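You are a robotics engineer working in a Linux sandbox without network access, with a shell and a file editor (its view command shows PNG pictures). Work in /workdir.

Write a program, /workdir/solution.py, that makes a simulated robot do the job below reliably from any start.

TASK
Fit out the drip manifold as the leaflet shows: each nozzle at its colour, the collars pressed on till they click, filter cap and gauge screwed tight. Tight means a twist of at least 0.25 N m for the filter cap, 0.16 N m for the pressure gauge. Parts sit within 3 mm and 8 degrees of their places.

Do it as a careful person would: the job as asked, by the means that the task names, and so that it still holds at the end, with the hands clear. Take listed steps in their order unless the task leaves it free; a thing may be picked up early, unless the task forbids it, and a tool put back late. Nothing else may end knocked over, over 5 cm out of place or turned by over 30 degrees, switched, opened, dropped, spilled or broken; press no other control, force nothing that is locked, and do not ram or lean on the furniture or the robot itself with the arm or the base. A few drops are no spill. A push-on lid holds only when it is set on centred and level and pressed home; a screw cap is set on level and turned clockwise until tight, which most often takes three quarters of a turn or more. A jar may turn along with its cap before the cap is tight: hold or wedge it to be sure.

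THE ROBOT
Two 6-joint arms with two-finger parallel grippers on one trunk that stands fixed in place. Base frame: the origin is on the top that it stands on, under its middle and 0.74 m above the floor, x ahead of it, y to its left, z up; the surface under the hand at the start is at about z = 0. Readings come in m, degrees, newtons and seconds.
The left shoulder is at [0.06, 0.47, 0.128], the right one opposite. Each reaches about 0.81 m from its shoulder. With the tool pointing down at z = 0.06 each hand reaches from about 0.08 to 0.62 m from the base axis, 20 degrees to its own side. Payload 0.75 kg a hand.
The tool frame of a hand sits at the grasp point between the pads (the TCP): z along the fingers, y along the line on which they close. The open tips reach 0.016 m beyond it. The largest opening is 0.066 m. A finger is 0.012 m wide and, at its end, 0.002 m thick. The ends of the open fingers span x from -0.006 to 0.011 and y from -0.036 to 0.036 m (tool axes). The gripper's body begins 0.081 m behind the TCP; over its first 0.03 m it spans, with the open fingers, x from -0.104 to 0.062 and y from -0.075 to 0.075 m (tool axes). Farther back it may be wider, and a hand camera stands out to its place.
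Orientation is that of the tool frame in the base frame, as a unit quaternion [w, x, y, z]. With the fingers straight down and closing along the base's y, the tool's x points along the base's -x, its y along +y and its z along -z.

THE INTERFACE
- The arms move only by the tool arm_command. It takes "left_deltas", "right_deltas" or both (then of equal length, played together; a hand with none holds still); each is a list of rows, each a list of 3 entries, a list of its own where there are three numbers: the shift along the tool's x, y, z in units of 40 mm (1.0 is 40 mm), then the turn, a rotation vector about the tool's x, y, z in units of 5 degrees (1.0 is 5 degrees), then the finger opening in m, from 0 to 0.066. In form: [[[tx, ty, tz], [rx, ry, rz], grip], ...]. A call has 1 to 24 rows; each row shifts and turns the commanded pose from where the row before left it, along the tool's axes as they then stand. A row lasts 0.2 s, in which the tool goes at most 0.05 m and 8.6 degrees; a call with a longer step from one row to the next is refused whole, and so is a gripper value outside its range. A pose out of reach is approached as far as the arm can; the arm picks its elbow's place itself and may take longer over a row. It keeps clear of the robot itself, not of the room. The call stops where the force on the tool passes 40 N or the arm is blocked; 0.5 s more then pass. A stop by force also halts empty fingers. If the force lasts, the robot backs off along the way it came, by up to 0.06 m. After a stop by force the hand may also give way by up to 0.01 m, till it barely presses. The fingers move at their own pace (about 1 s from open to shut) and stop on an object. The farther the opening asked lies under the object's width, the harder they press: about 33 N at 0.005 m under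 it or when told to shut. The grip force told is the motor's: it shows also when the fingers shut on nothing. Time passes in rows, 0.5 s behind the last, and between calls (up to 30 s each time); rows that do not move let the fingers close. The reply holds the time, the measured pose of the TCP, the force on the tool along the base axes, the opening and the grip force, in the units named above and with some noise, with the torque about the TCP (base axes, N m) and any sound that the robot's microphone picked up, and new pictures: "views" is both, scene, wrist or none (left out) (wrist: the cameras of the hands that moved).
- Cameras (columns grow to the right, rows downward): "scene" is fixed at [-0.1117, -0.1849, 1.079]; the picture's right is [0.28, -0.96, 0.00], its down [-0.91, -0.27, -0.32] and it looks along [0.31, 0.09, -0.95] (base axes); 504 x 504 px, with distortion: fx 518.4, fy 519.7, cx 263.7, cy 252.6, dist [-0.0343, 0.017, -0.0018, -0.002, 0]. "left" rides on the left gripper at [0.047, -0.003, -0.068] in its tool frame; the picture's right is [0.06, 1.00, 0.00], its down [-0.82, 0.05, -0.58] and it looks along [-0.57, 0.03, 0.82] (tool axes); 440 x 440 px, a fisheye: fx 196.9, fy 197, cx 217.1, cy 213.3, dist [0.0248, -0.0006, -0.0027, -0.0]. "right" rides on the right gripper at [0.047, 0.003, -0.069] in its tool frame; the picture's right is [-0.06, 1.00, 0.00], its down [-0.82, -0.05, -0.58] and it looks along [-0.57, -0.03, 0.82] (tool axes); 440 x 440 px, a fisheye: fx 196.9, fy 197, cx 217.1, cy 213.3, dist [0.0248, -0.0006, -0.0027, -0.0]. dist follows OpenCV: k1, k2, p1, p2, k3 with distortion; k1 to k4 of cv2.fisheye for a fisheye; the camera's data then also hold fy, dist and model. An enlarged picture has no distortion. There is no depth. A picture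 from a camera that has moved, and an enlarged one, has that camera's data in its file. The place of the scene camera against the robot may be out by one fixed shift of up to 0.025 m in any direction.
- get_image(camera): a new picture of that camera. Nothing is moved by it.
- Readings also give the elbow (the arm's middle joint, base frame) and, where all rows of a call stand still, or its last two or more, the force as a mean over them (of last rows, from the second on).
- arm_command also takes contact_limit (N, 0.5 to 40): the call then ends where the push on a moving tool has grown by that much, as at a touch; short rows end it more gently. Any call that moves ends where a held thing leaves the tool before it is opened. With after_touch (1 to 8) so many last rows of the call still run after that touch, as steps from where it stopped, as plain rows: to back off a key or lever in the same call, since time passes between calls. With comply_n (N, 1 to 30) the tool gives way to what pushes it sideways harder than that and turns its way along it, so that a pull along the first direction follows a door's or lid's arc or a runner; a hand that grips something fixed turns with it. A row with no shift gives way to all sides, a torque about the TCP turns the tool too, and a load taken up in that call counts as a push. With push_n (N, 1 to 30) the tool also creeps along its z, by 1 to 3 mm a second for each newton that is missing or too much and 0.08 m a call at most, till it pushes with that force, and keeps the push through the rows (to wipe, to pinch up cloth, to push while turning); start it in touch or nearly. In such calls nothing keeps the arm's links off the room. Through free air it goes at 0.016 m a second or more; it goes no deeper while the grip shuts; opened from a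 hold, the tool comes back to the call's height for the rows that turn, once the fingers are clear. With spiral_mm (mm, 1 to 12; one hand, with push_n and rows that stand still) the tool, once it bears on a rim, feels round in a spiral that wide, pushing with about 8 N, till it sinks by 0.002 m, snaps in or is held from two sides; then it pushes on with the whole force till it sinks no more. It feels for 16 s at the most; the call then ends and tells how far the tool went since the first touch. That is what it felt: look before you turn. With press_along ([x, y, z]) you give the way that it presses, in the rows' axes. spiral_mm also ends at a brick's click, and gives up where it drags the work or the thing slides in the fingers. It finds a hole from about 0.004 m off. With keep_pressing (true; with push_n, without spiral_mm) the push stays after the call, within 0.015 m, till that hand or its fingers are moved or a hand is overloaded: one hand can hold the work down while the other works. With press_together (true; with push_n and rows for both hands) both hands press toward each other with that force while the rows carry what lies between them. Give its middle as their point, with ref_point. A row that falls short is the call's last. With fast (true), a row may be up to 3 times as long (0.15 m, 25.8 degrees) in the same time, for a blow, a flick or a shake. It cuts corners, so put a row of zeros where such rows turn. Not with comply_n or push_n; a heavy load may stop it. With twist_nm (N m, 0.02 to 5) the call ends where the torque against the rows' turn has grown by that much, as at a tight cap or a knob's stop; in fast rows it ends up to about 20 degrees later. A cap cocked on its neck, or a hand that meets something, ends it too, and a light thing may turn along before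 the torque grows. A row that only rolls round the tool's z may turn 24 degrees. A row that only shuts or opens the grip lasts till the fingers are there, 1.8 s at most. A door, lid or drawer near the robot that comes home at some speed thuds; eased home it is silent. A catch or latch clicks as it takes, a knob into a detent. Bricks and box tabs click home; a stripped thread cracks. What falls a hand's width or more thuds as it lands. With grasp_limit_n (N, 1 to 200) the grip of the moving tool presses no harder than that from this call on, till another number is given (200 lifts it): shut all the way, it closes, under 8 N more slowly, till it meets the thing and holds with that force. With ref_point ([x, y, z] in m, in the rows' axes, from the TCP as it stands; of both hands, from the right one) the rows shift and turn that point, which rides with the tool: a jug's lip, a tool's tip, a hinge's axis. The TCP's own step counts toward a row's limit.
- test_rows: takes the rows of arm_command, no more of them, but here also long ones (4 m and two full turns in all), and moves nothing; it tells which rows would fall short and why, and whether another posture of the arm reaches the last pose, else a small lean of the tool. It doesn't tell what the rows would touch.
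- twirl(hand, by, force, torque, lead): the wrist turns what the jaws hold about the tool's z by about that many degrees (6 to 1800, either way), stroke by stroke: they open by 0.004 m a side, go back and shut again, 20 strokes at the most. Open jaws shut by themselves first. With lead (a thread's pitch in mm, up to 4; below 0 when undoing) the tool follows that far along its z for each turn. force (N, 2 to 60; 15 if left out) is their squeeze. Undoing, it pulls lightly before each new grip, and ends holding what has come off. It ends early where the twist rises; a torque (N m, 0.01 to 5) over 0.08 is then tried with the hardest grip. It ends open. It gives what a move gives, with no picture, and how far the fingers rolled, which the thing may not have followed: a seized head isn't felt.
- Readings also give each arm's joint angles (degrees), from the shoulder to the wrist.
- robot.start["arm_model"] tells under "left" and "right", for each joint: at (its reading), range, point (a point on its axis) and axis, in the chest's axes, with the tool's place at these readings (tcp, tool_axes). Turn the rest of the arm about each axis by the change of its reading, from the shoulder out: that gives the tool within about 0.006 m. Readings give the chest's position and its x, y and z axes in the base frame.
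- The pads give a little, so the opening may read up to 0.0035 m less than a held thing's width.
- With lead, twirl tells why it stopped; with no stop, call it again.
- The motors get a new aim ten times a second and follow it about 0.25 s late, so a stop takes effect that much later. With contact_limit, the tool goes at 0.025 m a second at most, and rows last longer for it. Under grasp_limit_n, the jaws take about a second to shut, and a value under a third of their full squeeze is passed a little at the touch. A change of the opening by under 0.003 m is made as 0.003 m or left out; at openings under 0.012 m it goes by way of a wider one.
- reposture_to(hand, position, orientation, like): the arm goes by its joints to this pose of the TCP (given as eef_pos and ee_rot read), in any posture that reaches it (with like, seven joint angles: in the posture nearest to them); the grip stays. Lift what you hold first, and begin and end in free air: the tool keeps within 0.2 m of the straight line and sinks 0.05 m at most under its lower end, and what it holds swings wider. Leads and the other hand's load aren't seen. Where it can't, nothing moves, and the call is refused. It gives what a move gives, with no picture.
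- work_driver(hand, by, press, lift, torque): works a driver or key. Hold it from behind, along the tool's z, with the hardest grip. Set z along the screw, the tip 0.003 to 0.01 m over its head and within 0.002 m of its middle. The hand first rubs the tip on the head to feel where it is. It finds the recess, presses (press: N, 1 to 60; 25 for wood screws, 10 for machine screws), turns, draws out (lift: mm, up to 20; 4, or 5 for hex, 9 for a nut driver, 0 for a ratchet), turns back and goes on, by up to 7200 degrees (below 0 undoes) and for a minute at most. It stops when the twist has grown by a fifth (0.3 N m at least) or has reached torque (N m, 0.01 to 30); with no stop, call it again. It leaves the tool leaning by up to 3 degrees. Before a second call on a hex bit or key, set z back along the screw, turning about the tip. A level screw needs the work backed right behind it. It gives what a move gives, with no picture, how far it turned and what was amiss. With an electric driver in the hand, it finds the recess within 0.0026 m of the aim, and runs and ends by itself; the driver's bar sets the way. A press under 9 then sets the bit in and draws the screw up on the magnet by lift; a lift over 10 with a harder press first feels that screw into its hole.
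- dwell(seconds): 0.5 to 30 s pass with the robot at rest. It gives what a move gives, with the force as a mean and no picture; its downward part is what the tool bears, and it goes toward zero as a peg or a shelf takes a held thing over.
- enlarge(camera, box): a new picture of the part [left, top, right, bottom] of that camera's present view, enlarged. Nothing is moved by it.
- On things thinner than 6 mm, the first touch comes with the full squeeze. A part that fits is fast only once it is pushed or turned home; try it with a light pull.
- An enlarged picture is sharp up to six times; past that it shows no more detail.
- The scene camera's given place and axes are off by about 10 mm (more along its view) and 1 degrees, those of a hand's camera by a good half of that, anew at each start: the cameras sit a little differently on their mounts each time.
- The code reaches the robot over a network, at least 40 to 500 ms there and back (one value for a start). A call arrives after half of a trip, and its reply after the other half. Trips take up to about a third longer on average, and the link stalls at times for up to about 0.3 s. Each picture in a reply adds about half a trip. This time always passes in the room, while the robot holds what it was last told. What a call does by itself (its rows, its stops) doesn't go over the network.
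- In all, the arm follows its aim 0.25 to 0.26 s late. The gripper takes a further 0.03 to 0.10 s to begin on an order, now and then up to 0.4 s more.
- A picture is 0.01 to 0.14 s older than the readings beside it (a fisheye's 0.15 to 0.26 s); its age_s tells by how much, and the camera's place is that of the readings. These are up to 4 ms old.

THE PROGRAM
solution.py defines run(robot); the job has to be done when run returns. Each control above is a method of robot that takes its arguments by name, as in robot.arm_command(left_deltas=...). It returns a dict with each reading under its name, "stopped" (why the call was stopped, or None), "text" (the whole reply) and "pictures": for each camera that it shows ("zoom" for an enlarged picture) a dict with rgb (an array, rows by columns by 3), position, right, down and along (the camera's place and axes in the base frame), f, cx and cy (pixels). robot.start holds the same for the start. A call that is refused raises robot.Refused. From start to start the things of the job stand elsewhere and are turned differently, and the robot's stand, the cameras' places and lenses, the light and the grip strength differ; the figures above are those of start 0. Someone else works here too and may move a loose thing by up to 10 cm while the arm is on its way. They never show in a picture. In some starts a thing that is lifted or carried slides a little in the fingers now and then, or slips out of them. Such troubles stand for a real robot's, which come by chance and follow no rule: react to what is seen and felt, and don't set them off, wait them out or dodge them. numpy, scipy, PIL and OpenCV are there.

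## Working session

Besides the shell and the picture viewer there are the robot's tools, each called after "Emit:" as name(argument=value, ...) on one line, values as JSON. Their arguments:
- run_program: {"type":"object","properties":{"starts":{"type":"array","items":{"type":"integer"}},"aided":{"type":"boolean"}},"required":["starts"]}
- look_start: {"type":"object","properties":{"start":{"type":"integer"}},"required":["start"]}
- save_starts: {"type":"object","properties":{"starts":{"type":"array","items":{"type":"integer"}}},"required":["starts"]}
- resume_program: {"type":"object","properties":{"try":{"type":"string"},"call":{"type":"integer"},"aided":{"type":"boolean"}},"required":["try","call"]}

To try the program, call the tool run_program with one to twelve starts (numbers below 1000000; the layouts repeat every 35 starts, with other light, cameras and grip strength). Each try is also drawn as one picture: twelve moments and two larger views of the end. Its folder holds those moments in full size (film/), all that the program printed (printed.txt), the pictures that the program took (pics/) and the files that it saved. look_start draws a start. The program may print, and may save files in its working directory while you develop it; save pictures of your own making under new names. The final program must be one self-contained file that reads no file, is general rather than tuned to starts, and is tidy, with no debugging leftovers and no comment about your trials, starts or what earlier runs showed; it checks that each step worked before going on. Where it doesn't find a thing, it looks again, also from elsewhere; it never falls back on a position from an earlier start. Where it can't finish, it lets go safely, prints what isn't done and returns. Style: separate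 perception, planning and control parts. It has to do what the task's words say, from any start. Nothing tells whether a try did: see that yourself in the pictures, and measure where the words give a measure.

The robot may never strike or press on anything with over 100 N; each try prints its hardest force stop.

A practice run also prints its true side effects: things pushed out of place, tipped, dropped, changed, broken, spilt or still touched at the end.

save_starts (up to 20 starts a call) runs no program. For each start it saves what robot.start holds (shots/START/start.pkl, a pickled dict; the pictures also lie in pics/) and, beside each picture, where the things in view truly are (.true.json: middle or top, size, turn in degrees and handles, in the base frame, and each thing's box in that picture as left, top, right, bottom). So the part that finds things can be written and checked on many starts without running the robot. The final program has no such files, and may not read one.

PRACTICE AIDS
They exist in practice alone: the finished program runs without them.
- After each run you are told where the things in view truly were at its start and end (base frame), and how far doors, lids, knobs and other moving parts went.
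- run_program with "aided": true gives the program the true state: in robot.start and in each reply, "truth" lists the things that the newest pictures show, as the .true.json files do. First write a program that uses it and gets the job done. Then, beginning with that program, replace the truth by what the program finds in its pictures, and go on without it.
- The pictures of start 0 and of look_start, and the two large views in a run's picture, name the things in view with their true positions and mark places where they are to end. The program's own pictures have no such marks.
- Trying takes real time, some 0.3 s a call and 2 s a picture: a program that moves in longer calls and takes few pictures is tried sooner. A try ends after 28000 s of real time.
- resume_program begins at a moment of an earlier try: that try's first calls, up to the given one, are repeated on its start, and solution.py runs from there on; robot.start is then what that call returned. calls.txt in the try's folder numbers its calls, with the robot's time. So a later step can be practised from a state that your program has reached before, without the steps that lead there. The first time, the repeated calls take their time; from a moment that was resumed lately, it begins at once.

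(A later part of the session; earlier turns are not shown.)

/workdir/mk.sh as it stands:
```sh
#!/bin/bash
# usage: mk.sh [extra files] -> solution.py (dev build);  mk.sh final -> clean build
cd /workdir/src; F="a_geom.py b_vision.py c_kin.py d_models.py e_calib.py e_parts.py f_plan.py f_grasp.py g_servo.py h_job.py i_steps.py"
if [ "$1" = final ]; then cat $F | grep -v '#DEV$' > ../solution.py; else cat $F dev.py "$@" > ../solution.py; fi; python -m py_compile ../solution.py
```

```bash
cd /workdir && ./mk.sh && cat src/i_steps.py
```

```text
# ----------------------------------------------------------------------------
# The job
# ----------------------------------------------------------------------------

PATIENCE = 12                   # tries in a row
ROLL_END = 150 * DEG
WRIST_FRICTION = 0.08           # the part of the torque reading, in N m, that may never arrive at the fingers


class Fitter:
    """Takes the parts one by one to their seats, and deals with what goes wrong on the way."""

    def __init__(self, cell, steps):
        self.cell, self.steps = cell, steps
        self.arm = self.thing = self.held = None        # the hand that holds a part, that part, and its pose in the tool
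        self.lost_near = None                           # where a part has gone missing
        self.shunned = []                               # tool poses at which something has failed

    def next_seats(self):
        """The empty seats of the first step that is not done."""
        empty = ([seat for seat in step if seat.thing is None] for step in self.steps)
        return next(filter(None, empty), [])

    def work(self):
        """Goes on till all is done, or till many tries in a row have brought the job no farther."""
        farthest, patience = 0, PATIENCE
        while self.next_seats() and patience:
            try:
                self.handle_one(self.next_seats())
            except TROUBLE as setback:
                if not isinstance(setback, Setback): note(traceback.format_exc())  #DEV
                print(f"Trying again: {setback}")
                self.recover()
            patience = PATIENCE if len(self.cell.fitted) > farthest else patience - 1
            farthest = max(farthest, len(self.cell.fitted))

    def handle_one(self, seats):
        """Fits one part, or sets one down so that it can be taken in a better way."""
        cell = self.cell
        self.find_parts(seats)
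        thing, seat, goal, (_, grasp, arm) = self.choose(seats)
        note("==", seat and seat.name, arm.side, thing.middle / MM, thing.tilt / DEG, "lean", angle_between(grasp.pose.axis, -UP) / DEG)  #DEV
        self.pick(arm, thing, grasp)
        if seat is None:
            self.set_down(goal)
            return
        self.put_on(seat, goal)
        cell.fitted.append(thing)
        seat.thing = thing
        self.shunned.clear()
        print(f"Fitted: {seat.name}")

    # Choosing what to do

    def at_hand(self, seats):
        wanted = [(seat.kind, seat.colour) for seat in seats]
        return [thing for thing in self.cell.loose if (thing.kind, thing.colour) in wanted]

    def find_parts(self, seats):
        cell = self.cell
        if self.lost_near is not None:
            around = [self.lost_near * [1, 1, 0] + at(x, y).p for x, y in ((0, 0), (-70, 70), (70, -70))]
            cell.search(seats, around, thorough=True)
            self.lost_near = None
        if not self.at_hand(seats):
            cell.search(seats, cell.on_table(FIRST_SEARCH), thorough=False)
            cell.search(seats, cell.on_table(SECOND_SEARCH), thorough=True)
        if not self.at_hand(seats):
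            raise Setback(f"no part was found for the {seats[0].name}")

    def in_the_way(self, arm, thing):
        """The obstacles at a part's goal. The ring is let go with one finger right beside the screen."""
        return self.cell.obstacles(arm, [thing] + (self.cell.fitted if thing.kind is RING else []))

    def plan(self, thing, goal, stands_for=None):
        """The best way, as (cost, grasp, arm), to bring a thing to a goal, or None."""
        options, listed = [], stands_for or thing
        for arm in self.cell.arms:
            if max(level_distance(place, arm.linkage.shoulder) for place in (thing.middle, goal.poses[0].p)) < 0.72:
                move = plan_move(arm.linkage, thing, goal, self.cell.obstacles(arm, [listed]), self.in_the_way(arm, listed),
                                 arm.joints, self.shunned)
                options.append(move and (move[0] + 0.4 * (arm is not self.cell.active), move[1], arm))
        return cheapest(options)

    def choose(self, seats):
        """A thing, its seat (None if it is only to be set down), its goal, and the way there."""
        bench = self.cell.bench
        things = sorted(self.at_hand(seats), key=lambda thing: (thing.tilt > 20 * DEG, -thing.middle[1]))
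        pairs = [(thing, [seat for seat in seats if seat.colour == thing.colour][:2]) for thing in things]
        for thing, fitting in pairs:
            for seat in fitting:
                way = self.plan(thing, seat_goal(seat, bench))
                if way:
                    return thing, seat, seat_goal(seat, bench), way
        for thing, fitting in pairs:
            for goal in self.stopovers(thing, fitting[0]):
                way = self.plan(thing, goal)
                if way:
                    return thing, None, goal, way
        raise Setback(f"no way was found to take a {things[0].kind.name} to its seat")

    def stopovers(self, thing, seat):
        """Goals on the table from which a part can be taken to its seat, or a screwed one at least be stood upright."""
        kind, bench = thing.kind, self.cell.bench
        for rest, spot in product(kind.stopovers, self.cell.free_spots(0.5 * (thing.middle + bench(at(-200, seat.y).p)))):
            tilt, height = rest
            onward = table_goal(kind, spot, kind.rests[0]) if tilt and kind in SCREWED else seat_goal(seat, bench)
            headings = [heading for heading in (YAWS[::3] if tilt else YAWS[:1])
                        if self.plan(Thing(kind, kind.resting(spot + height * UP, tilt, heading)), onward, thing)]
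            if headings:
                yield table_goal(kind, spot, rest, headings if tilt else YAWS)

    # Taking and carrying

    def pick(self, arm, thing, grasp):
        cell, kind = self.cell, thing.kind
        cell.travel(arm, level_frame(thing.pose) @ grasp.pose @ Pose(-(grasp.back + 0.015) * UP), opening=grasp.opening)
        self.look_again(arm, thing)
        frame = level_frame(thing.pose)
        tool = frame @ grasp.pose
        self.shunned.append(tool)
        near = tool @ Pose(-grasp.back * UP)
        arm.go(near)
        arm.centre(near, tolerance=0.8 * MM)
        arm.go(tool @ at(z=-4), 0.008)
        arm.settle(tool, 1.5 * MM)
        note("pick miss", arm.miss(tool) / MM, (arm.joints / DEG).round())  #DEV
        if np.linalg.norm(arm.miss(tool)) > 4 * MM:
            arm.go(near, 0.008)
            raise Setback(f"the fingers do not get round the {kind.name}")
        held = aligned(arm.tool.inv @ frame, [0, 1, 0])
        arm.set_fingers(0, kind.squeeze)
        note("gap", arm.gap / MM, arm.reading("gripper_force"))  #DEV
        if not arm.grips(kind):
            arm.set_fingers(grasp.opening)
            arm.go(near, 0.008)
            raise Setback(f"the fingers did not get hold of the {kind.name}")
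        cell.loose.remove(thing)
        self.arm, self.thing, self.held = arm, thing, held.shifted([0, kind.aside - held(kind.grips[0] * UP)[1], 0])
        self.shunned.pop()
        arm.go(arm.tool.shifted(0.03 * UP), 0.008)

    def look_again(self, arm, thing):
        """Finds a part anew from close by; it may have been moved since it was seen."""
        cell, point = self.cell, thing.middle
        view = arm.look_at(point, thing.kind.size + 0.018)
        seen = recognise(view, thing.kind, thing.colour, view.pose.p, point, cell.floors(point), cell.blockers(point, thing), thing.pose)
        if seen is None:
            cell.loose.remove(thing)
            self.shunned.append(arm.tool)
            self.lost_near = point
            raise Setback(f"a {thing.kind.name} is no longer where it was")
        before, thing.pose = thing.pose, seen.pose
        if level_distance(point, thing.middle) > 0.008 or np.linalg.norm(level_frame(before).step_to(level_frame(seen.pose))[3:]) > 12 * DEG:
            raise Setback(f"a {thing.kind.name} lies otherwise than it seemed to")

    def hover(self, goal):
        """Carries the held part over a goal and sees how it sits in the fingers. Returns its pose there and the picture."""
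        cell, arm, kind = self.cell, self.arm, self.thing.kind
        for _ in range(4):
            self.check_hold()
            placing = plan_placing(arm.linkage, kind, self.held, goal, self.in_the_way(arm, self.thing), arm.joints, self.shunned)
            if placing is None:
                raise Setback(f"the {kind.name} cannot be put there as it is held")
            place = placing[1]
            cell.travel(arm, (place @ self.held.inv).shifted(goal.rise * UP), load=load_balls(kind, self.held))
            view = arm.look_at([arm.tool(self.held(kind.middle)), place.p + goal.rise * UP - 0.025 * UP], max(kind.size + 0.006, 0.036))
            self.check_hold()
            before, seen = self.held, find_held(view, kind, self.held)
            if seen is None:
                self.shunned.append(place @ self.held.inv)
                continue
            self.held = seen
            if np.linalg.norm(seen.p - before.p) < 0.006 and angle_between(seen.axis, before.axis) < 8 * DEG:
                return place, view
        raise Setback(f"it is not clear how the {kind.name} sits in the fingers")

    def check_hold(self):
        if not self.arm.holding:
            raise Setback(f"the {self.thing.kind.name} has left the fingers")

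    def let_go(self, rise):
        """Opens the fingers a little and draws the hand up. Returns the arm."""
        arm, kind = self.arm, self.thing.kind
        self.thing.pose = arm.tool @ self.held
        self.arm = self.thing = self.held = None
        arm.set_fingers(kind.width + (0.0034 if kind is RING else 0.008))
        arm.go(arm.tool.shifted(rise * UP), 0.01)
        return arm

    def set_down(self, goal):
        place, _ = self.hover(goal)
        self.arm.sink(place @ self.held.inv, [place.p[2] + 0.004], self.held.p)
        self.check_hold()
        self.cell.loose.append(self.thing)
        self.let_go(0.04)

    # Fitting

    def put_on(self, seat, goal):
        """Lowers the held part on its seat, makes it fast in the way of its kind, and sees that it sits there."""
        cell, arm, thing, kind = self.cell, self.arm, self.thing, seat.kind
        for _ in range(3):
            place, view = self.hover(goal)
            if seat.twist and (np.hypot(*self.held.p[:2]) > 3.5 * MM or angle_between(self.held.axis, -UP) > 5 * DEG):
                raise Setback(f"the {kind.name} is held askew")
            carried = [(kind.shape, view.tool @ self.held)]
            if kind is COLLAR:
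                self.check_nozzle(seat, view, carried)
            bench = find_bench(view, cell.bench, shapes(cell.fitted) + carried)
            target = place.shifted(bench.p - cell.bench.p) @ self.held.inv
            clicks = cell.link.clicks
            if kind is CAP:
                height, shift = arm.probe(target, seat.gates, self.held.p)
                bench = bench.shifted(shift)
            else:
                height = arm.sink(target, seat.gates, self.held.p)
            self.check_hold()
            # A collar that is round its nozzle is not drawn up again, as it may take the nozzle along.
            if height < (0.014 if kind is COLLAR else SEATED) and (not seat.twist or self.screw(seat, bench)):
                break
            self.shunned.append(target)
            arm.go(arm.tool.shifted((goal.rise - height) * UP), 0.008)
        else:
            raise Setback(f"the {seat.name} does not go on")
        if kind is COLLAR and height < SEATED:
            self.press_till_click(arm, self.held.p, clicks, (16, 26))
        self.let_go(goal.rise)
        self.finish(arm, thing, seat, bench, clicks)

    def check_nozzle(self, seat, view, carried):
        """Makes sure that the nozzle under a collar's seat is still there; if not, its seat counts as empty again."""
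        cell = self.cell
        below = next(other for step in self.steps for other in step if other.kind is NOZZLE and other.y == seat.y)
        if is_gone(view, below.thing, [(MANIFOLD, cell.bench)] + shapes(cell.fitted, below.thing) + carried):
            cell.fitted.remove(below.thing)
            self.lost_near, below.thing = below.thing.middle, None
            raise Setback(f"the {below.name} is gone")

    def finish(self, arm, thing, seat, bench, clicks):
        """Looks at a part that was let go on its seat, and pushes a ring or a collar home where it is not yet."""
        cell, kind, home = self.cell, seat.kind, seat.pose(bench, seat.home)
        for _ in range(6):
            pose = self.inspect(arm, seat, bench)
            if pose is None:
                break
            thing.pose = pose
            sits = level_distance(pose.p, home.p) < 4.5 * MM and pose.p[2] < home.p[2] + 2.8 * MM and thing.tilt < 6 * DEG
            if sits and (kind is not COLLAR or cell.link.clicks > clicks):
                thing.pose = seat.pose(cell.bench, seat.home)
                return
            if kind is RING:
                self.push_ring(arm, thing, seat, bench)
            elif kind is COLLAR:
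                self.push_collar(arm, thing, seat, bench, clicks)
            else:
                break
        if pose is None:
            self.lost_near = home.p
        else:
            cell.loose.append(thing)
        raise Setback(f"the {seat.name} does not sit as it should")

    def inspect(self, arm, seat, bench):
        """The pose of the part on a seat, seen from where the hand is or else from another side; None if there is none."""
        cell, point = self.cell, seat.pose(bench, seat.home)(seat.kind.middle)
        for distance in (None, 0.14, 0.17):
            if distance is None or cell.face(point, distance, [arm], [arm.tool]):
                view = arm.look_at(point, seat.kind.size + 0.016)
                pose = find_on_seat(view, seat, bench, [(MANIFOLD, bench)] + shapes(cell.fitted))
                if pose is not None:
                    return pose
        return None

    def straddle(self, arm, thing, seat, bench, opening, height):
        """Brings the fingertips over a part's high and low sides. Returns the tool's pose with them at a height."""
        body, obstacles, options = Body(arm.linkage, opening), self.cell.obstacles(arm), []
        for yaw, lean in product(YAWS, np.array([0, -12, 12]) * DEG):
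            axes = tool_axes(yaw, lean)
            tool = Pose(seat.pose(bench, height + 5 * MM * abs(np.sin(lean))).p - axes @ PAD, axes)
            cost = rate_poses(body, [tool, tool.shifted(0.05 * UP)], obstacles, arm.joints, 0.3 * MM)
            if cost is not None:
                options.append((cost + 10 * abs(lean) + 15 * abs(thing.pose.axis @ tool_axes(yaw)[:, 0]), tool))
        if not options:
            raise Setback(f"the {seat.name} cannot be reached")
        tool = cheapest(options)[1]
        self.cell.travel(arm, tool.shifted((seat.gates[0] + 0.02 - height) * UP), 0.01)
        return tool

    def push_ring(self, arm, ring, seat, bench):
        """Sweeps a cocked ring's low side in against the neck, so that its high side stands out, and pushes that down."""
        tool = self.straddle(arm, ring, seat, bench, OPEN, seat.home)
        above = arm.tool
        arm.set_fingers(OPEN)
        arm.go(tool, 0.008)
        for height, opening in ((-1 * MM, 0.0545), (2 * MM, 0.051)):
            arm.settle(tool.shifted(height * UP), 1 * MM)
            arm.set_fingers(opening, 8)
            note("swept", arm.gap / MM, arm.miss(tool) / MM)  #DEV
        arm.set_fingers(0.058)
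        arm.go(tool.shifted(0.03 * UP), 0.008)
        arm.set_fingers(0.046)
        arm.sink(tool.shifted(RING.height * UP), [(NECK_TOP + 5) * MM])
        arm.press(5, PAD)
        arm.go(above, 0.01)
        arm.set_fingers(OPEN)

    def push_collar(self, arm, collar, seat, bench, clicks):
        """Pushes a collar home with a fingertip on either side of its nozzle."""
        tool = self.straddle(arm, collar, seat, bench, 0.018, seat.landing + COLLAR.height)
        above = arm.tool
        arm.set_fingers(0.018)
        arm.sink(tool, seat.gates[:1])
        self.press_till_click(arm, PAD, clicks, (18, 28, 36))
        arm.go(above, 0.01)
        arm.set_fingers(OPEN)

    def press_till_click(self, arm, point, clicks, forces):
        for force in forces:
            if self.cell.link.clicks == clicks:
                arm.press(force, point)

    def screw(self, seat, bench):
        """Turns the held part on, stroke by stroke, and then slowly till the wrist feels that it is tight.

        Returns False, still holding the part, where the first stroke shows that it has not found its thread.
        """
        arm, kind = self.arm, seat.kind
        centre, grip = seat.pose(bench, 0).p, arm.tool.p[2] - seat.landing

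        def regrip(foot, squeeze):
            arm.set_fingers(kind.width + 0.009)
            arm.roll(-ROLL_END - arm.roll_angle)
            tool = Pose(centre + (foot + grip) * UP, turn_between(arm.tool.axis, -UP) @ arm.tool.R)
            arm.advance(arm.miss(tool, TIP * UP), tool, TIP * UP)
            arm.centre(tool, TIP * UP, 0.7 * MM)
            arm.set_fingers(0, squeeze)
            self.check_hold()

        arm.press(4, self.held.p)
        turned = 0.0
        for stroke in range(8):
            start = arm.roll_angle
            stopped = arm.roll(ROLL_END - start, (23 if turned < 750 * DEG else 8) * DEG, twist_nm=0.6 * seat.twist + 0.03)
            turned += arm.roll_angle - start
            note("stroke", turned / DEG, arm.reading("wrist_torque"), arm.reading("wrist_force"), (arm.tool(self.held.p) - centre) / MM)  #DEV
            if stroke == 0 and level_distance(arm.tool(self.held.p), centre) > 3.2 * MM:
                return False
            regrip(max(seat.home, seat.landing - PITCH * turned / (2 * np.pi)), 200 if stopped else 12)
            if stopped and self.tighten(1.5 * seat.twist + WRIST_FRICTION):
                return True
        raise Setback(f"the {kind.name} does not get tight")

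    def tighten(self, torque):
        """Turns on in small steps; returns whether the torque was reached."""
        trace = []  #DEV
        for _ in range(40):
            felt = abs(self.arm.reading("wrist_torque")[2])
            trace.append(felt)  #DEV
            if felt > torque:
                break
            self.arm.roll(np.clip((torque - felt) / 0.06, 1.5, 5) * DEG)
        note("tighten", np.array(trace))  #DEV
        return felt > torque

    # After a setback

    def recover(self):
        """Sets down what is still held, and takes the hand up."""
        arm = self.cell.active
        try:
            if self.thing is not None and self.arm.holding:
                self.put_aside()
        except Setback as setback:
            print(f"Letting go: {setback}")
        if arm is None:
            return
        if self.thing is not None:
            self.lost_near = arm.tool.p
            self.arm = self.thing = self.held = None
            self.cell.link.call("dwell", seconds=2)
        if arm.opening == 0:
            arm.set_fingers(arm.gap + 0.009)
        try:
            self.cell.lift(arm)
        except Setback as setback:
            print(f"The hand stays where it is: {setback}")

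    def put_aside(self):
        arm, kind = self.arm, self.thing.kind
        if self.thing.kind in SCREWED and arm.tool(self.held.p)[2] < NECK_TOP * MM and abs(self.cell.bench.inv(arm.tool.p)[0]) < 0.01:
            raise Setback(f"the {kind.name} is on its thread")
        self.cell.lift(arm)
        for rest, drop, spot in product(kind.stopovers + kind.rests[:1], (0, 4 * MM, 9 * MM), self.cell.free_spots(arm.tool.p)):
            goal = table_goal(kind, spot, rest, drop=drop)
            if plan_placing(arm.linkage, kind, self.held, goal, self.in_the_way(arm, self.thing), arm.joints):
                return self.set_down(goal)
        raise Setback(f"there is no place to set the {kind.name} down")


def run(robot):
    cell = Cell(robot)
    steps = None
    try:
        steps = leaflet_steps(cell.calibrate())
        cell.search(sum(steps, []), cell.on_table(FIRST_SEARCH), thorough=False)
        survey_note(cell, steps)  #DEV
        Fitter(cell, steps).work()
    except TROUBLE as setback:
        if not isinstance(setback, Setback): note(traceback.format_exc())  #DEV
        print(f"Giving up: {setback}")
    try:
        if cell.active is not None:
            cell.park(cell.active)
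    except Setback as setback:
        print(f"The arm could not be parked: {setback}")
    undone = ["all parts"] if steps is None else [seat.name for seat in sum(steps, []) if seat.thing is None]
    print("Not done: " + ", ".join(undone) if undone else "The manifold is fitted out.")
```

```bash
cd /workdir && cat src/h_job.py src/dev.py
```

```text
# ----------------------------------------------------------------------------
# The cell: two arms at a bench, and what is known to stand on it
# ----------------------------------------------------------------------------

WIDE = (122, 40, 312, 200)          # the part of a hand's picture that the fingers leave free
SIGHT = (217, 125)                  # a pixel in the middle of that part

# Where the left hand looks at the manifold from, in its frame: x, y, z in mm, then yaw, lean and roll in degrees.
SIGHTING_POSES = [(0, 60, 175, -60, 20, 0), (30, 200, 190, -100, 0, 0), (-40, 110, 160, -20, 25, 20),
                  (40, 130, 165, -125, -10, -20), (-30, 230, 200, -80, -20, 15), (20, 150, 165, 30, -10, 0),
                  (-10, 100, 145, -50, 0, -15), (-30, 170, 200, -55, 15, 32)]

# The points of the table that a first and a second search look at, in the manifold's frame.
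FIRST_SEARCH = [(-150, -80), (150, -80), (150, -340), (-130, -320), (-150, 200), (130, 200), (150, 460), (-150, 460)]
SECOND_SEARCH = [(0, 50), (0, -130), (-220, -20), (-200, -240), (-30, -420), (90, -230), (240, -260), (200, -450),
                 (0, 230), (110, 90), (-220, 130), (-230, 340), (-60, 380), (0, 560), (200, 380), (220, 540)]


class Cell:
    def __init__(self, robot):
        self.link = Link(robot)
        self.arms = (Arm(self.link, "left"), Arm(self.link, "right"))
        self.active = None                  # the arm that is at work; the other one is parked
        self.bench = self.leaflet = self.block = None       # the frames of the manifold, the leaflet and the nozzle block
        self.block_support = 0.27           # what a fit has to beat to be taken for the block
        self.loose, self.fitted = [], []
        self.ring_board = []                # the room round the ring's holder, where nothing is to be set down

    # What is in the way

    def furniture(self):
        return room_solids(self.bench) + ([] if self.bench is None else leaflet_solids(self.leaflet, self.bench))

    def holders(self):
        return (([] if self.bench is None else manifold_solids(self.bench))
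                + ([] if self.block is None else [box(self.block, (-62, 62), (-45, 45), (0, BLOCK_TOP))]))

    def obstacles(self, arm, without=()):
        other = self.arms[arm is self.arms[0]]
        tool, (_, _, elbow, wrist, _, _), _ = other.linkage.frames(other.linkage.inverse(self.parking(other)))
        parked = [post(tool, 110, -210, -55), post(tool, 60, -60, 20), post(pose_along(elbow, wrist - elbow), 50, -30, 330)]
        things = [thing for thing in self.loose + self.fitted if thing not in without]
        return Obstacles([TABLE] + parked + self.furniture() + self.holders() + thing_solids(things))

    def blockers(self, point, without=None):
        """The shapes, with their poses, that may hide something at a point."""
        near = [thing for thing in self.loose + self.fitted if level_distance(thing.middle, point) < 0.12]
        return [(MANIFOLD, self.bench)] * bool(abs(self.bench.inv(point)[0]) < 0.13) + shapes(near, without)

    def floors(self, point):
        """The heights on which a part at a point may rest."""
        near = Obstacles(self.holders()).clearance(np.array([[*point[:2], 0.008, 0.0]])) < 0.015
        return [0.0, PLATE * MM] if near else [0.0]

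    def free_spots(self, near):
        """Some bare places on the table, those nearest to a point first."""
        obstacles = Obstacles(self.furniture() + self.holders() + thing_solids(self.loose) + self.ring_board)
        grid = [self.bench(at(x, y).p) for x in range(-200, 200, 20) for y in range(-400, 500, 20)]
        found = []
        for spot in sorted(grid, key=lambda spot: level_distance(spot, near)):
            if (len(found) < 6 and all(level_distance(spot, other) > 0.09 for other in found)
                    and obstacles.clearance(np.array([[*spot[:2], 0.01, 0.0]]), 0.08) > 0.072):
                found.append(spot)
        return found

    # Getting about

    @staticmethod
    def parking(arm):
        return Pose(arm.nominal.shoulder * [1, 1, 0] + [0.33, 0, 0.26], tool_axes(0))

    def travel(self, arm, tool, margin=0.02, opening=None, load=NO_LOAD):
        """Takes a hand to a pose by a clear way, after parking the other one, and sets the fingers as it goes."""
        if self.active not in (None, arm):
            self.park(self.active)
        self.active = arm
        goal = arm.linkage.inverse(tool)
        if not within_limits(goal):
            raise Setback("a pose is out of reach")
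        body = Body(arm.linkage, max(arm.gap, opening or 0), load)
        route = plan_high_route(body, arm.joints, goal, self.obstacles(arm), margin)
        if route is None:
            raise Setback("no clear way was found")
        arm.opening = opening or arm.opening
        stopped = arm.drive(timed(arm.linkage, route, 0.03 if len(load) else 0.04))
        if stopped:
            raise Setback(stopped)

    def lift(self, arm):
        """Takes a hand a little way straight up, unless that would bring the arm against the furniture."""
        above = arm.tool.shifted(0.03 * UP)
        joints = arm.linkage.inverse(above)
        if within_limits(joints) and Body(arm.linkage, arm.gap).clearance(joints, Obstacles(self.furniture())) > 0:
            arm.go(above, 0.008)

    def park(self, arm):
        self.travel(arm, self.parking(arm), opening=OPEN)
        self.active = None

    def face(self, point, distance, arms=None, shunned=()):
        """Brings the camera of one of the hands over a point and returns that arm, or None where none gets there."""
        options = []
        for arm in arms or self.arms:
            look = plan_look(arm.linkage, arm.mount, arm.lens.rays(SIGHT), point, distance, self.obstacles(arm), arm.joints, shunned)
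            options.append(look and (look[0] + 0.7 * (arm is not self.active), look[1], arm))
        if cheapest(options) is None:
            return None
        _, tool, arm = cheapest(options)
        self.travel(arm, tool, 0.03, OPEN)
        return arm

    # Finding the manifold

    def calibrate(self):
        """Finds the manifold, and by it and by the fingers how the arms truly stand. Returns the label's colours."""
        looks, fingers = [], {}
        for arm in self.arms:
            self.park(arm)
        for arm in self.arms:
            own = self.sight_manifold(arm)
            steps = [arm.told_mount.step_to(look.read.inv @ look.wide.told) for look in own]
            arm.told_mount = arm.told_mount.nudged(np.mean(steps, axis=0))
            fingers[arm] = find_mount([look.wide for look in own] + [arm.look((117, 130, 317, 330))], arm.told_mount)
            arm.mount = fingers[arm].pose.inv
            looks += own
        self.adjust(self.arms, looks, fingers)
        for look in looks:
            look.fit(self.bench)
        misfits = self.adjust(self.arms, looks, fingers)
        note("calibrated", self.bench.p / MM, len(misfits), misfits.max(), [fit.support for fit in fingers.values()])  #DEV
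        if np.median(misfits) > 2.5:
            raise Setback("the pictures of the manifold do not agree")
        self.leaflet = find_leaflet([look.wide for look in looks], self.bench)
        return label_colours([look.close for look in looks], self.bench)

    def sight_manifold(self, arm):
        """Looks for the manifold with one hand, and then at it from many sides."""
        side, looks = -arm.linkage.sign, []
        for x, y, z in ((0.3, 0.03, 0.21), (0.3, 0.15, 0.28), (0.22, 0.05, 0.25), (0.38, 0.1, 0.27)):
            self.travel(arm, Pose([x, side * (y + 0.08 * (side < 0)), z], tool_axes(0, 0, side * 15 * DEG)), 0.04)
            looks.append(Sighting(arm, self.bench))
            if looks[-1].seen is not None:
                break
        else:
            raise Setback("the manifold was not found")
        self.bench = self.bench or looks[-1].wide.pose @ looks[-1].seen
        self.adjust([arm], looks, {})
        for x, y, z, yaw, lean, roll in SIGHTING_POSES:
            tool = self.bench @ Pose(at(x, y if side > 0 else 90 - y, z).p, tool_axes(side * yaw * DEG, lean * DEG, side * roll * DEG))
            if within_limits(arm.linkage.inverse(tool)):
                self.travel(arm, tool, 0.04)
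                looks.append(Sighting(arm, self.bench))
        return looks

    def adjust(self, arms, looks, fingers):
        sightings = [(look.arm, look.arm.place(look.wide).joints, look.seen) for look in looks if look.seen is not None]
        self.bench, misfits = calibrate(arms, sightings, fingers, self.bench)
        for look in looks:
            look.arm.place(look.wide)
            look.arm.place(look.close)
        return misfits

    # Finding the parts

    def missing(self, seats):
        """The kinds and colours of which fewer parts are known to lie about than these seats need."""
        lack = Counter((seat.kind, seat.colour) for seat in seats) - Counter((thing.kind, thing.colour) for thing in self.loose)
        return sorted(lack, key=lambda item: KINDS.index(item[0]))

    def search(self, seats, points, thorough):
        """Looks at one point after another till a part is known for each seat."""
        for point in points:
            if self.missing(seats):
                arm = self.face(point, 0.25 if thorough else 0.31)
                if arm is not None:
                    self.scan(arm, seats, point, thorough)

    def on_table(self, places):
        return [self.bench(at(x, y).p) for x, y in places]

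    def scan(self, arm, seats, centre, thorough):
        """Takes a wide picture, and a close one of each patch of colour in it that no known thing accounts for."""
        above = from_above(arm.look())
        eye = above.pose.p
        if not self.fitted:
            block = find_block(above)
            room = Obstacles(self.furniture() + manifold_solids(self.bench)).clearance(np.r_[block.pose.p + 0.01 * UP, 0][None])
            if block.support > self.block_support and room > 0.02:
                self.block, self.block_support = block.pose, block.support
        for kind, colour in self.missing(seats):
            found = [spot for name in kind.tints_of(colour)[:1 + thorough] for spot in spots(above, kind, name)]
            for strength, pixel in sorted(found, key=lambda spot: -spot[0])[:40]:
                point = above.at_height(pixel, kind.rests[0][1])
                known = self.furniture() + thing_solids(self.loose + self.fitted)
                if not thorough:
                    known += [box(self.bench, (-53, -28), (-141, 141), (0, 17))] if kind is NOZZLE else self.holders()
                if (level_distance(point, centre) < 0.23 and (thorough or strength > 1.3) and (kind, colour) in self.missing(seats)
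                        and in_sight(eye, above.at_height(pixel, min(point[2], PLATE * MM)), known)):
                    close = arm.look_at(point, kind.size + 0.025)
                    self.add(recognise(close, kind, colour, eye, point, self.floors(point), self.blockers(point)))

    def add(self, thing):
        """Takes a newly seen part on the list, unless it is where another thing is known to be."""
        if thing is not None and Obstacles(thing_solids(self.loose + self.fitted) + manifold_solids(self.bench)
                                           + self.furniture()).clearance(np.r_[thing.middle, 0][None]) > 2 * MM:
            self.loose.append(thing)
            if thing.kind is RING and not self.ring_board:
                self.ring_board = [post(Pose(thing.middle * [1, 1, 0]), 90, 0, 30)]


class Sighting:
    """A wide and a close picture from one hand, and the manifold's pose in the camera's frame if they show it."""

    def __init__(self, arm, bench):
        self.arm, self.read = arm, arm.read_tool()
        self.wide, self.close = arm.look(), arm.look(WIDE)
        self.seen = None
        self.fit(bench)

    def fit(self, bench):
        fit = find_manifold(self.wide, self.close, bench)
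        self.seen = fit and self.wide.pose.inv @ fit.pose


# ---------------- development only ----------------
import pickle, time, traceback
np.set_printoptions(precision=2,suppress=True,linewidth=250)
TRACE=[]; RB=[None]
def note(*a):
    rb=RB[0]; f=lambda x: f'{x:.2f}' if isinstance(x,(float,np.floating)) else str([round(float(y),2) for y in x]) if isinstance(x,list) and x and isinstance(x[0],float) else str(x)
    line=(f'[{len(rb.log)-1}] ' if rb else '')+' '.join(f(x) for x in a); TRACE.append(line)
    if rb is None: _print(line)
_print=print
def print(*a,**k):
    if RB[0] is None: return _print(*a,**k)
    note('>>',*a)
    if not str(a[0]).startswith('Fitted'): _print(f'[{len(RB[0].log)-1}]',str(a[0])[:130])
def snapshot(cell):
    P=lambda p:p and (p.p,p.R); T=lambda L:[(KINDS.index(t.kind),P(t.pose),t.colour) for t in L]
    return dict(bench=P(cell.bench),leaflet=P(cell.leaflet),block=P(cell.block),loose=T(cell.loose),fitted=T(cell.fitted),active=cell.active and cell.active.side,
                arms={a.side:(a.offsets,P(a.mount),P(a.told_mount),a.linkage.shoulder) for a in cell.arms},aims={a.side:(a.aim,a.opening) for a in cell.arms})
def survey_note(cell,steps):
    note('survey',len(cell.loose),'missing',[(k.name,c) for k,c in cell.missing(sum(steps,[]))],''.join(s.colour[0] for s in steps[4]),'block',cell.block is not None,'leaflet',cell.leaflet is not None)
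    if RB[0]: RB[0].extra['colours']=[s.colour for s in steps[4]]
class Log:
    def __init__(s,robot): s.r=robot; s.log=[]; s.start=robot.start; s.Refused=robot.Refused; s.extra={'states':{}}; s.add('start',{},robot.start)
    def add(s,n,k,r):
        d={a:b for a,b in r.items() if a!='pictures'}
        d['pictures']={c:{a:b for a,b in p.items() if a!='rgb'} for c,p in (r.get('pictures') or {}).items()}
        s.log.append((n,k,d))
    def __getattr__(s,n):
        def f(**k):
            r=getattr(s.r,n)(**k); s.add(n,k,r); return r
        return f
CELL=[None]; _init=Cell.__init__; _one=Fitter.handle_one; _run=run
def _cell_init(s,robot): _init(s,robot); CELL[0]=s
def _handle(s,seats):
    if RB[0]: RB[0].extra['states'][len(RB[0].log)-1]=snapshot(s.cell)
    return _one(s,seats)
Cell.__init__=_cell_init; Fitter.handle_one=_handle
def logged(robot,body):
    rb=RB[0]=Log(robot); t=time.process_time()
    try: body(rb)
    except Exception: note(traceback.format_exc()); _print(traceback.format_exc()[-500:])
    finally:
        if CELL[0] is not None and CELL[0].bench is not None: rb.extra.update(snapshot(CELL[0]))
        note('cpu',time.process_time()-t)
        pickle.dump(rb.log,open('log.pkl','wb')); pickle.dump(rb.extra,open('extra.pkl','wb')); open('trace.txt','w').write('\n'.join(TRACE)+'\n')
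def run(robot): logged(robot,_run)
def restore(rb,run,call):
    """cell and steps as they were at the start of a handle_one of an earlier run"""
    d='/workdir/runs/'+run; L=pickle.load(open(d+'/log.pkl','rb')); E=pickle.load(open(d+'/extra.pkl','rb')); X=E['states'][call]; Q=lambda p:p and Pose(*p)
    pics={h:dict(L[0][2]['pictures'][h],rgb=np.zeros((440,440,3),np.uint8)) for h in('left','right')}
    rb.start={**L[0][2],**rb.start,'pictures':pics}; rb.log=[]; rb.add('start',{},rb.start); rb.extra['colours']=E['colours']
    c=Cell(rb); c.bench,c.leaflet,c.block=Q(X['bench']),Q(X['leaflet']),Q(X['block'])
    c.link.call('dwell',seconds=0.5)
    c.loose,c.fitted=([Thing(KINDS[k],Q(p),col) for k,p,col in X[n]] for n in('loose','fitted'))
    for a in c.arms:
        o,m,t,a.linkage.shoulder=X['arms'][a.side]; a.offsets,a.mount,a.told_mount=o,Q(m),Q(t); a.aim,a.opening=X['aims'][a.side]
        if a.side==X['active']: c.active=a
    steps=leaflet_steps(E['colours'])
    for s in sum(steps,[]): s.thing=next((t for t in c.fitted if t.kind is s.kind and abs(c.bench.inv(t.pose.p)[1]-s.y*MM)<.01),None)
    return c,steps
```

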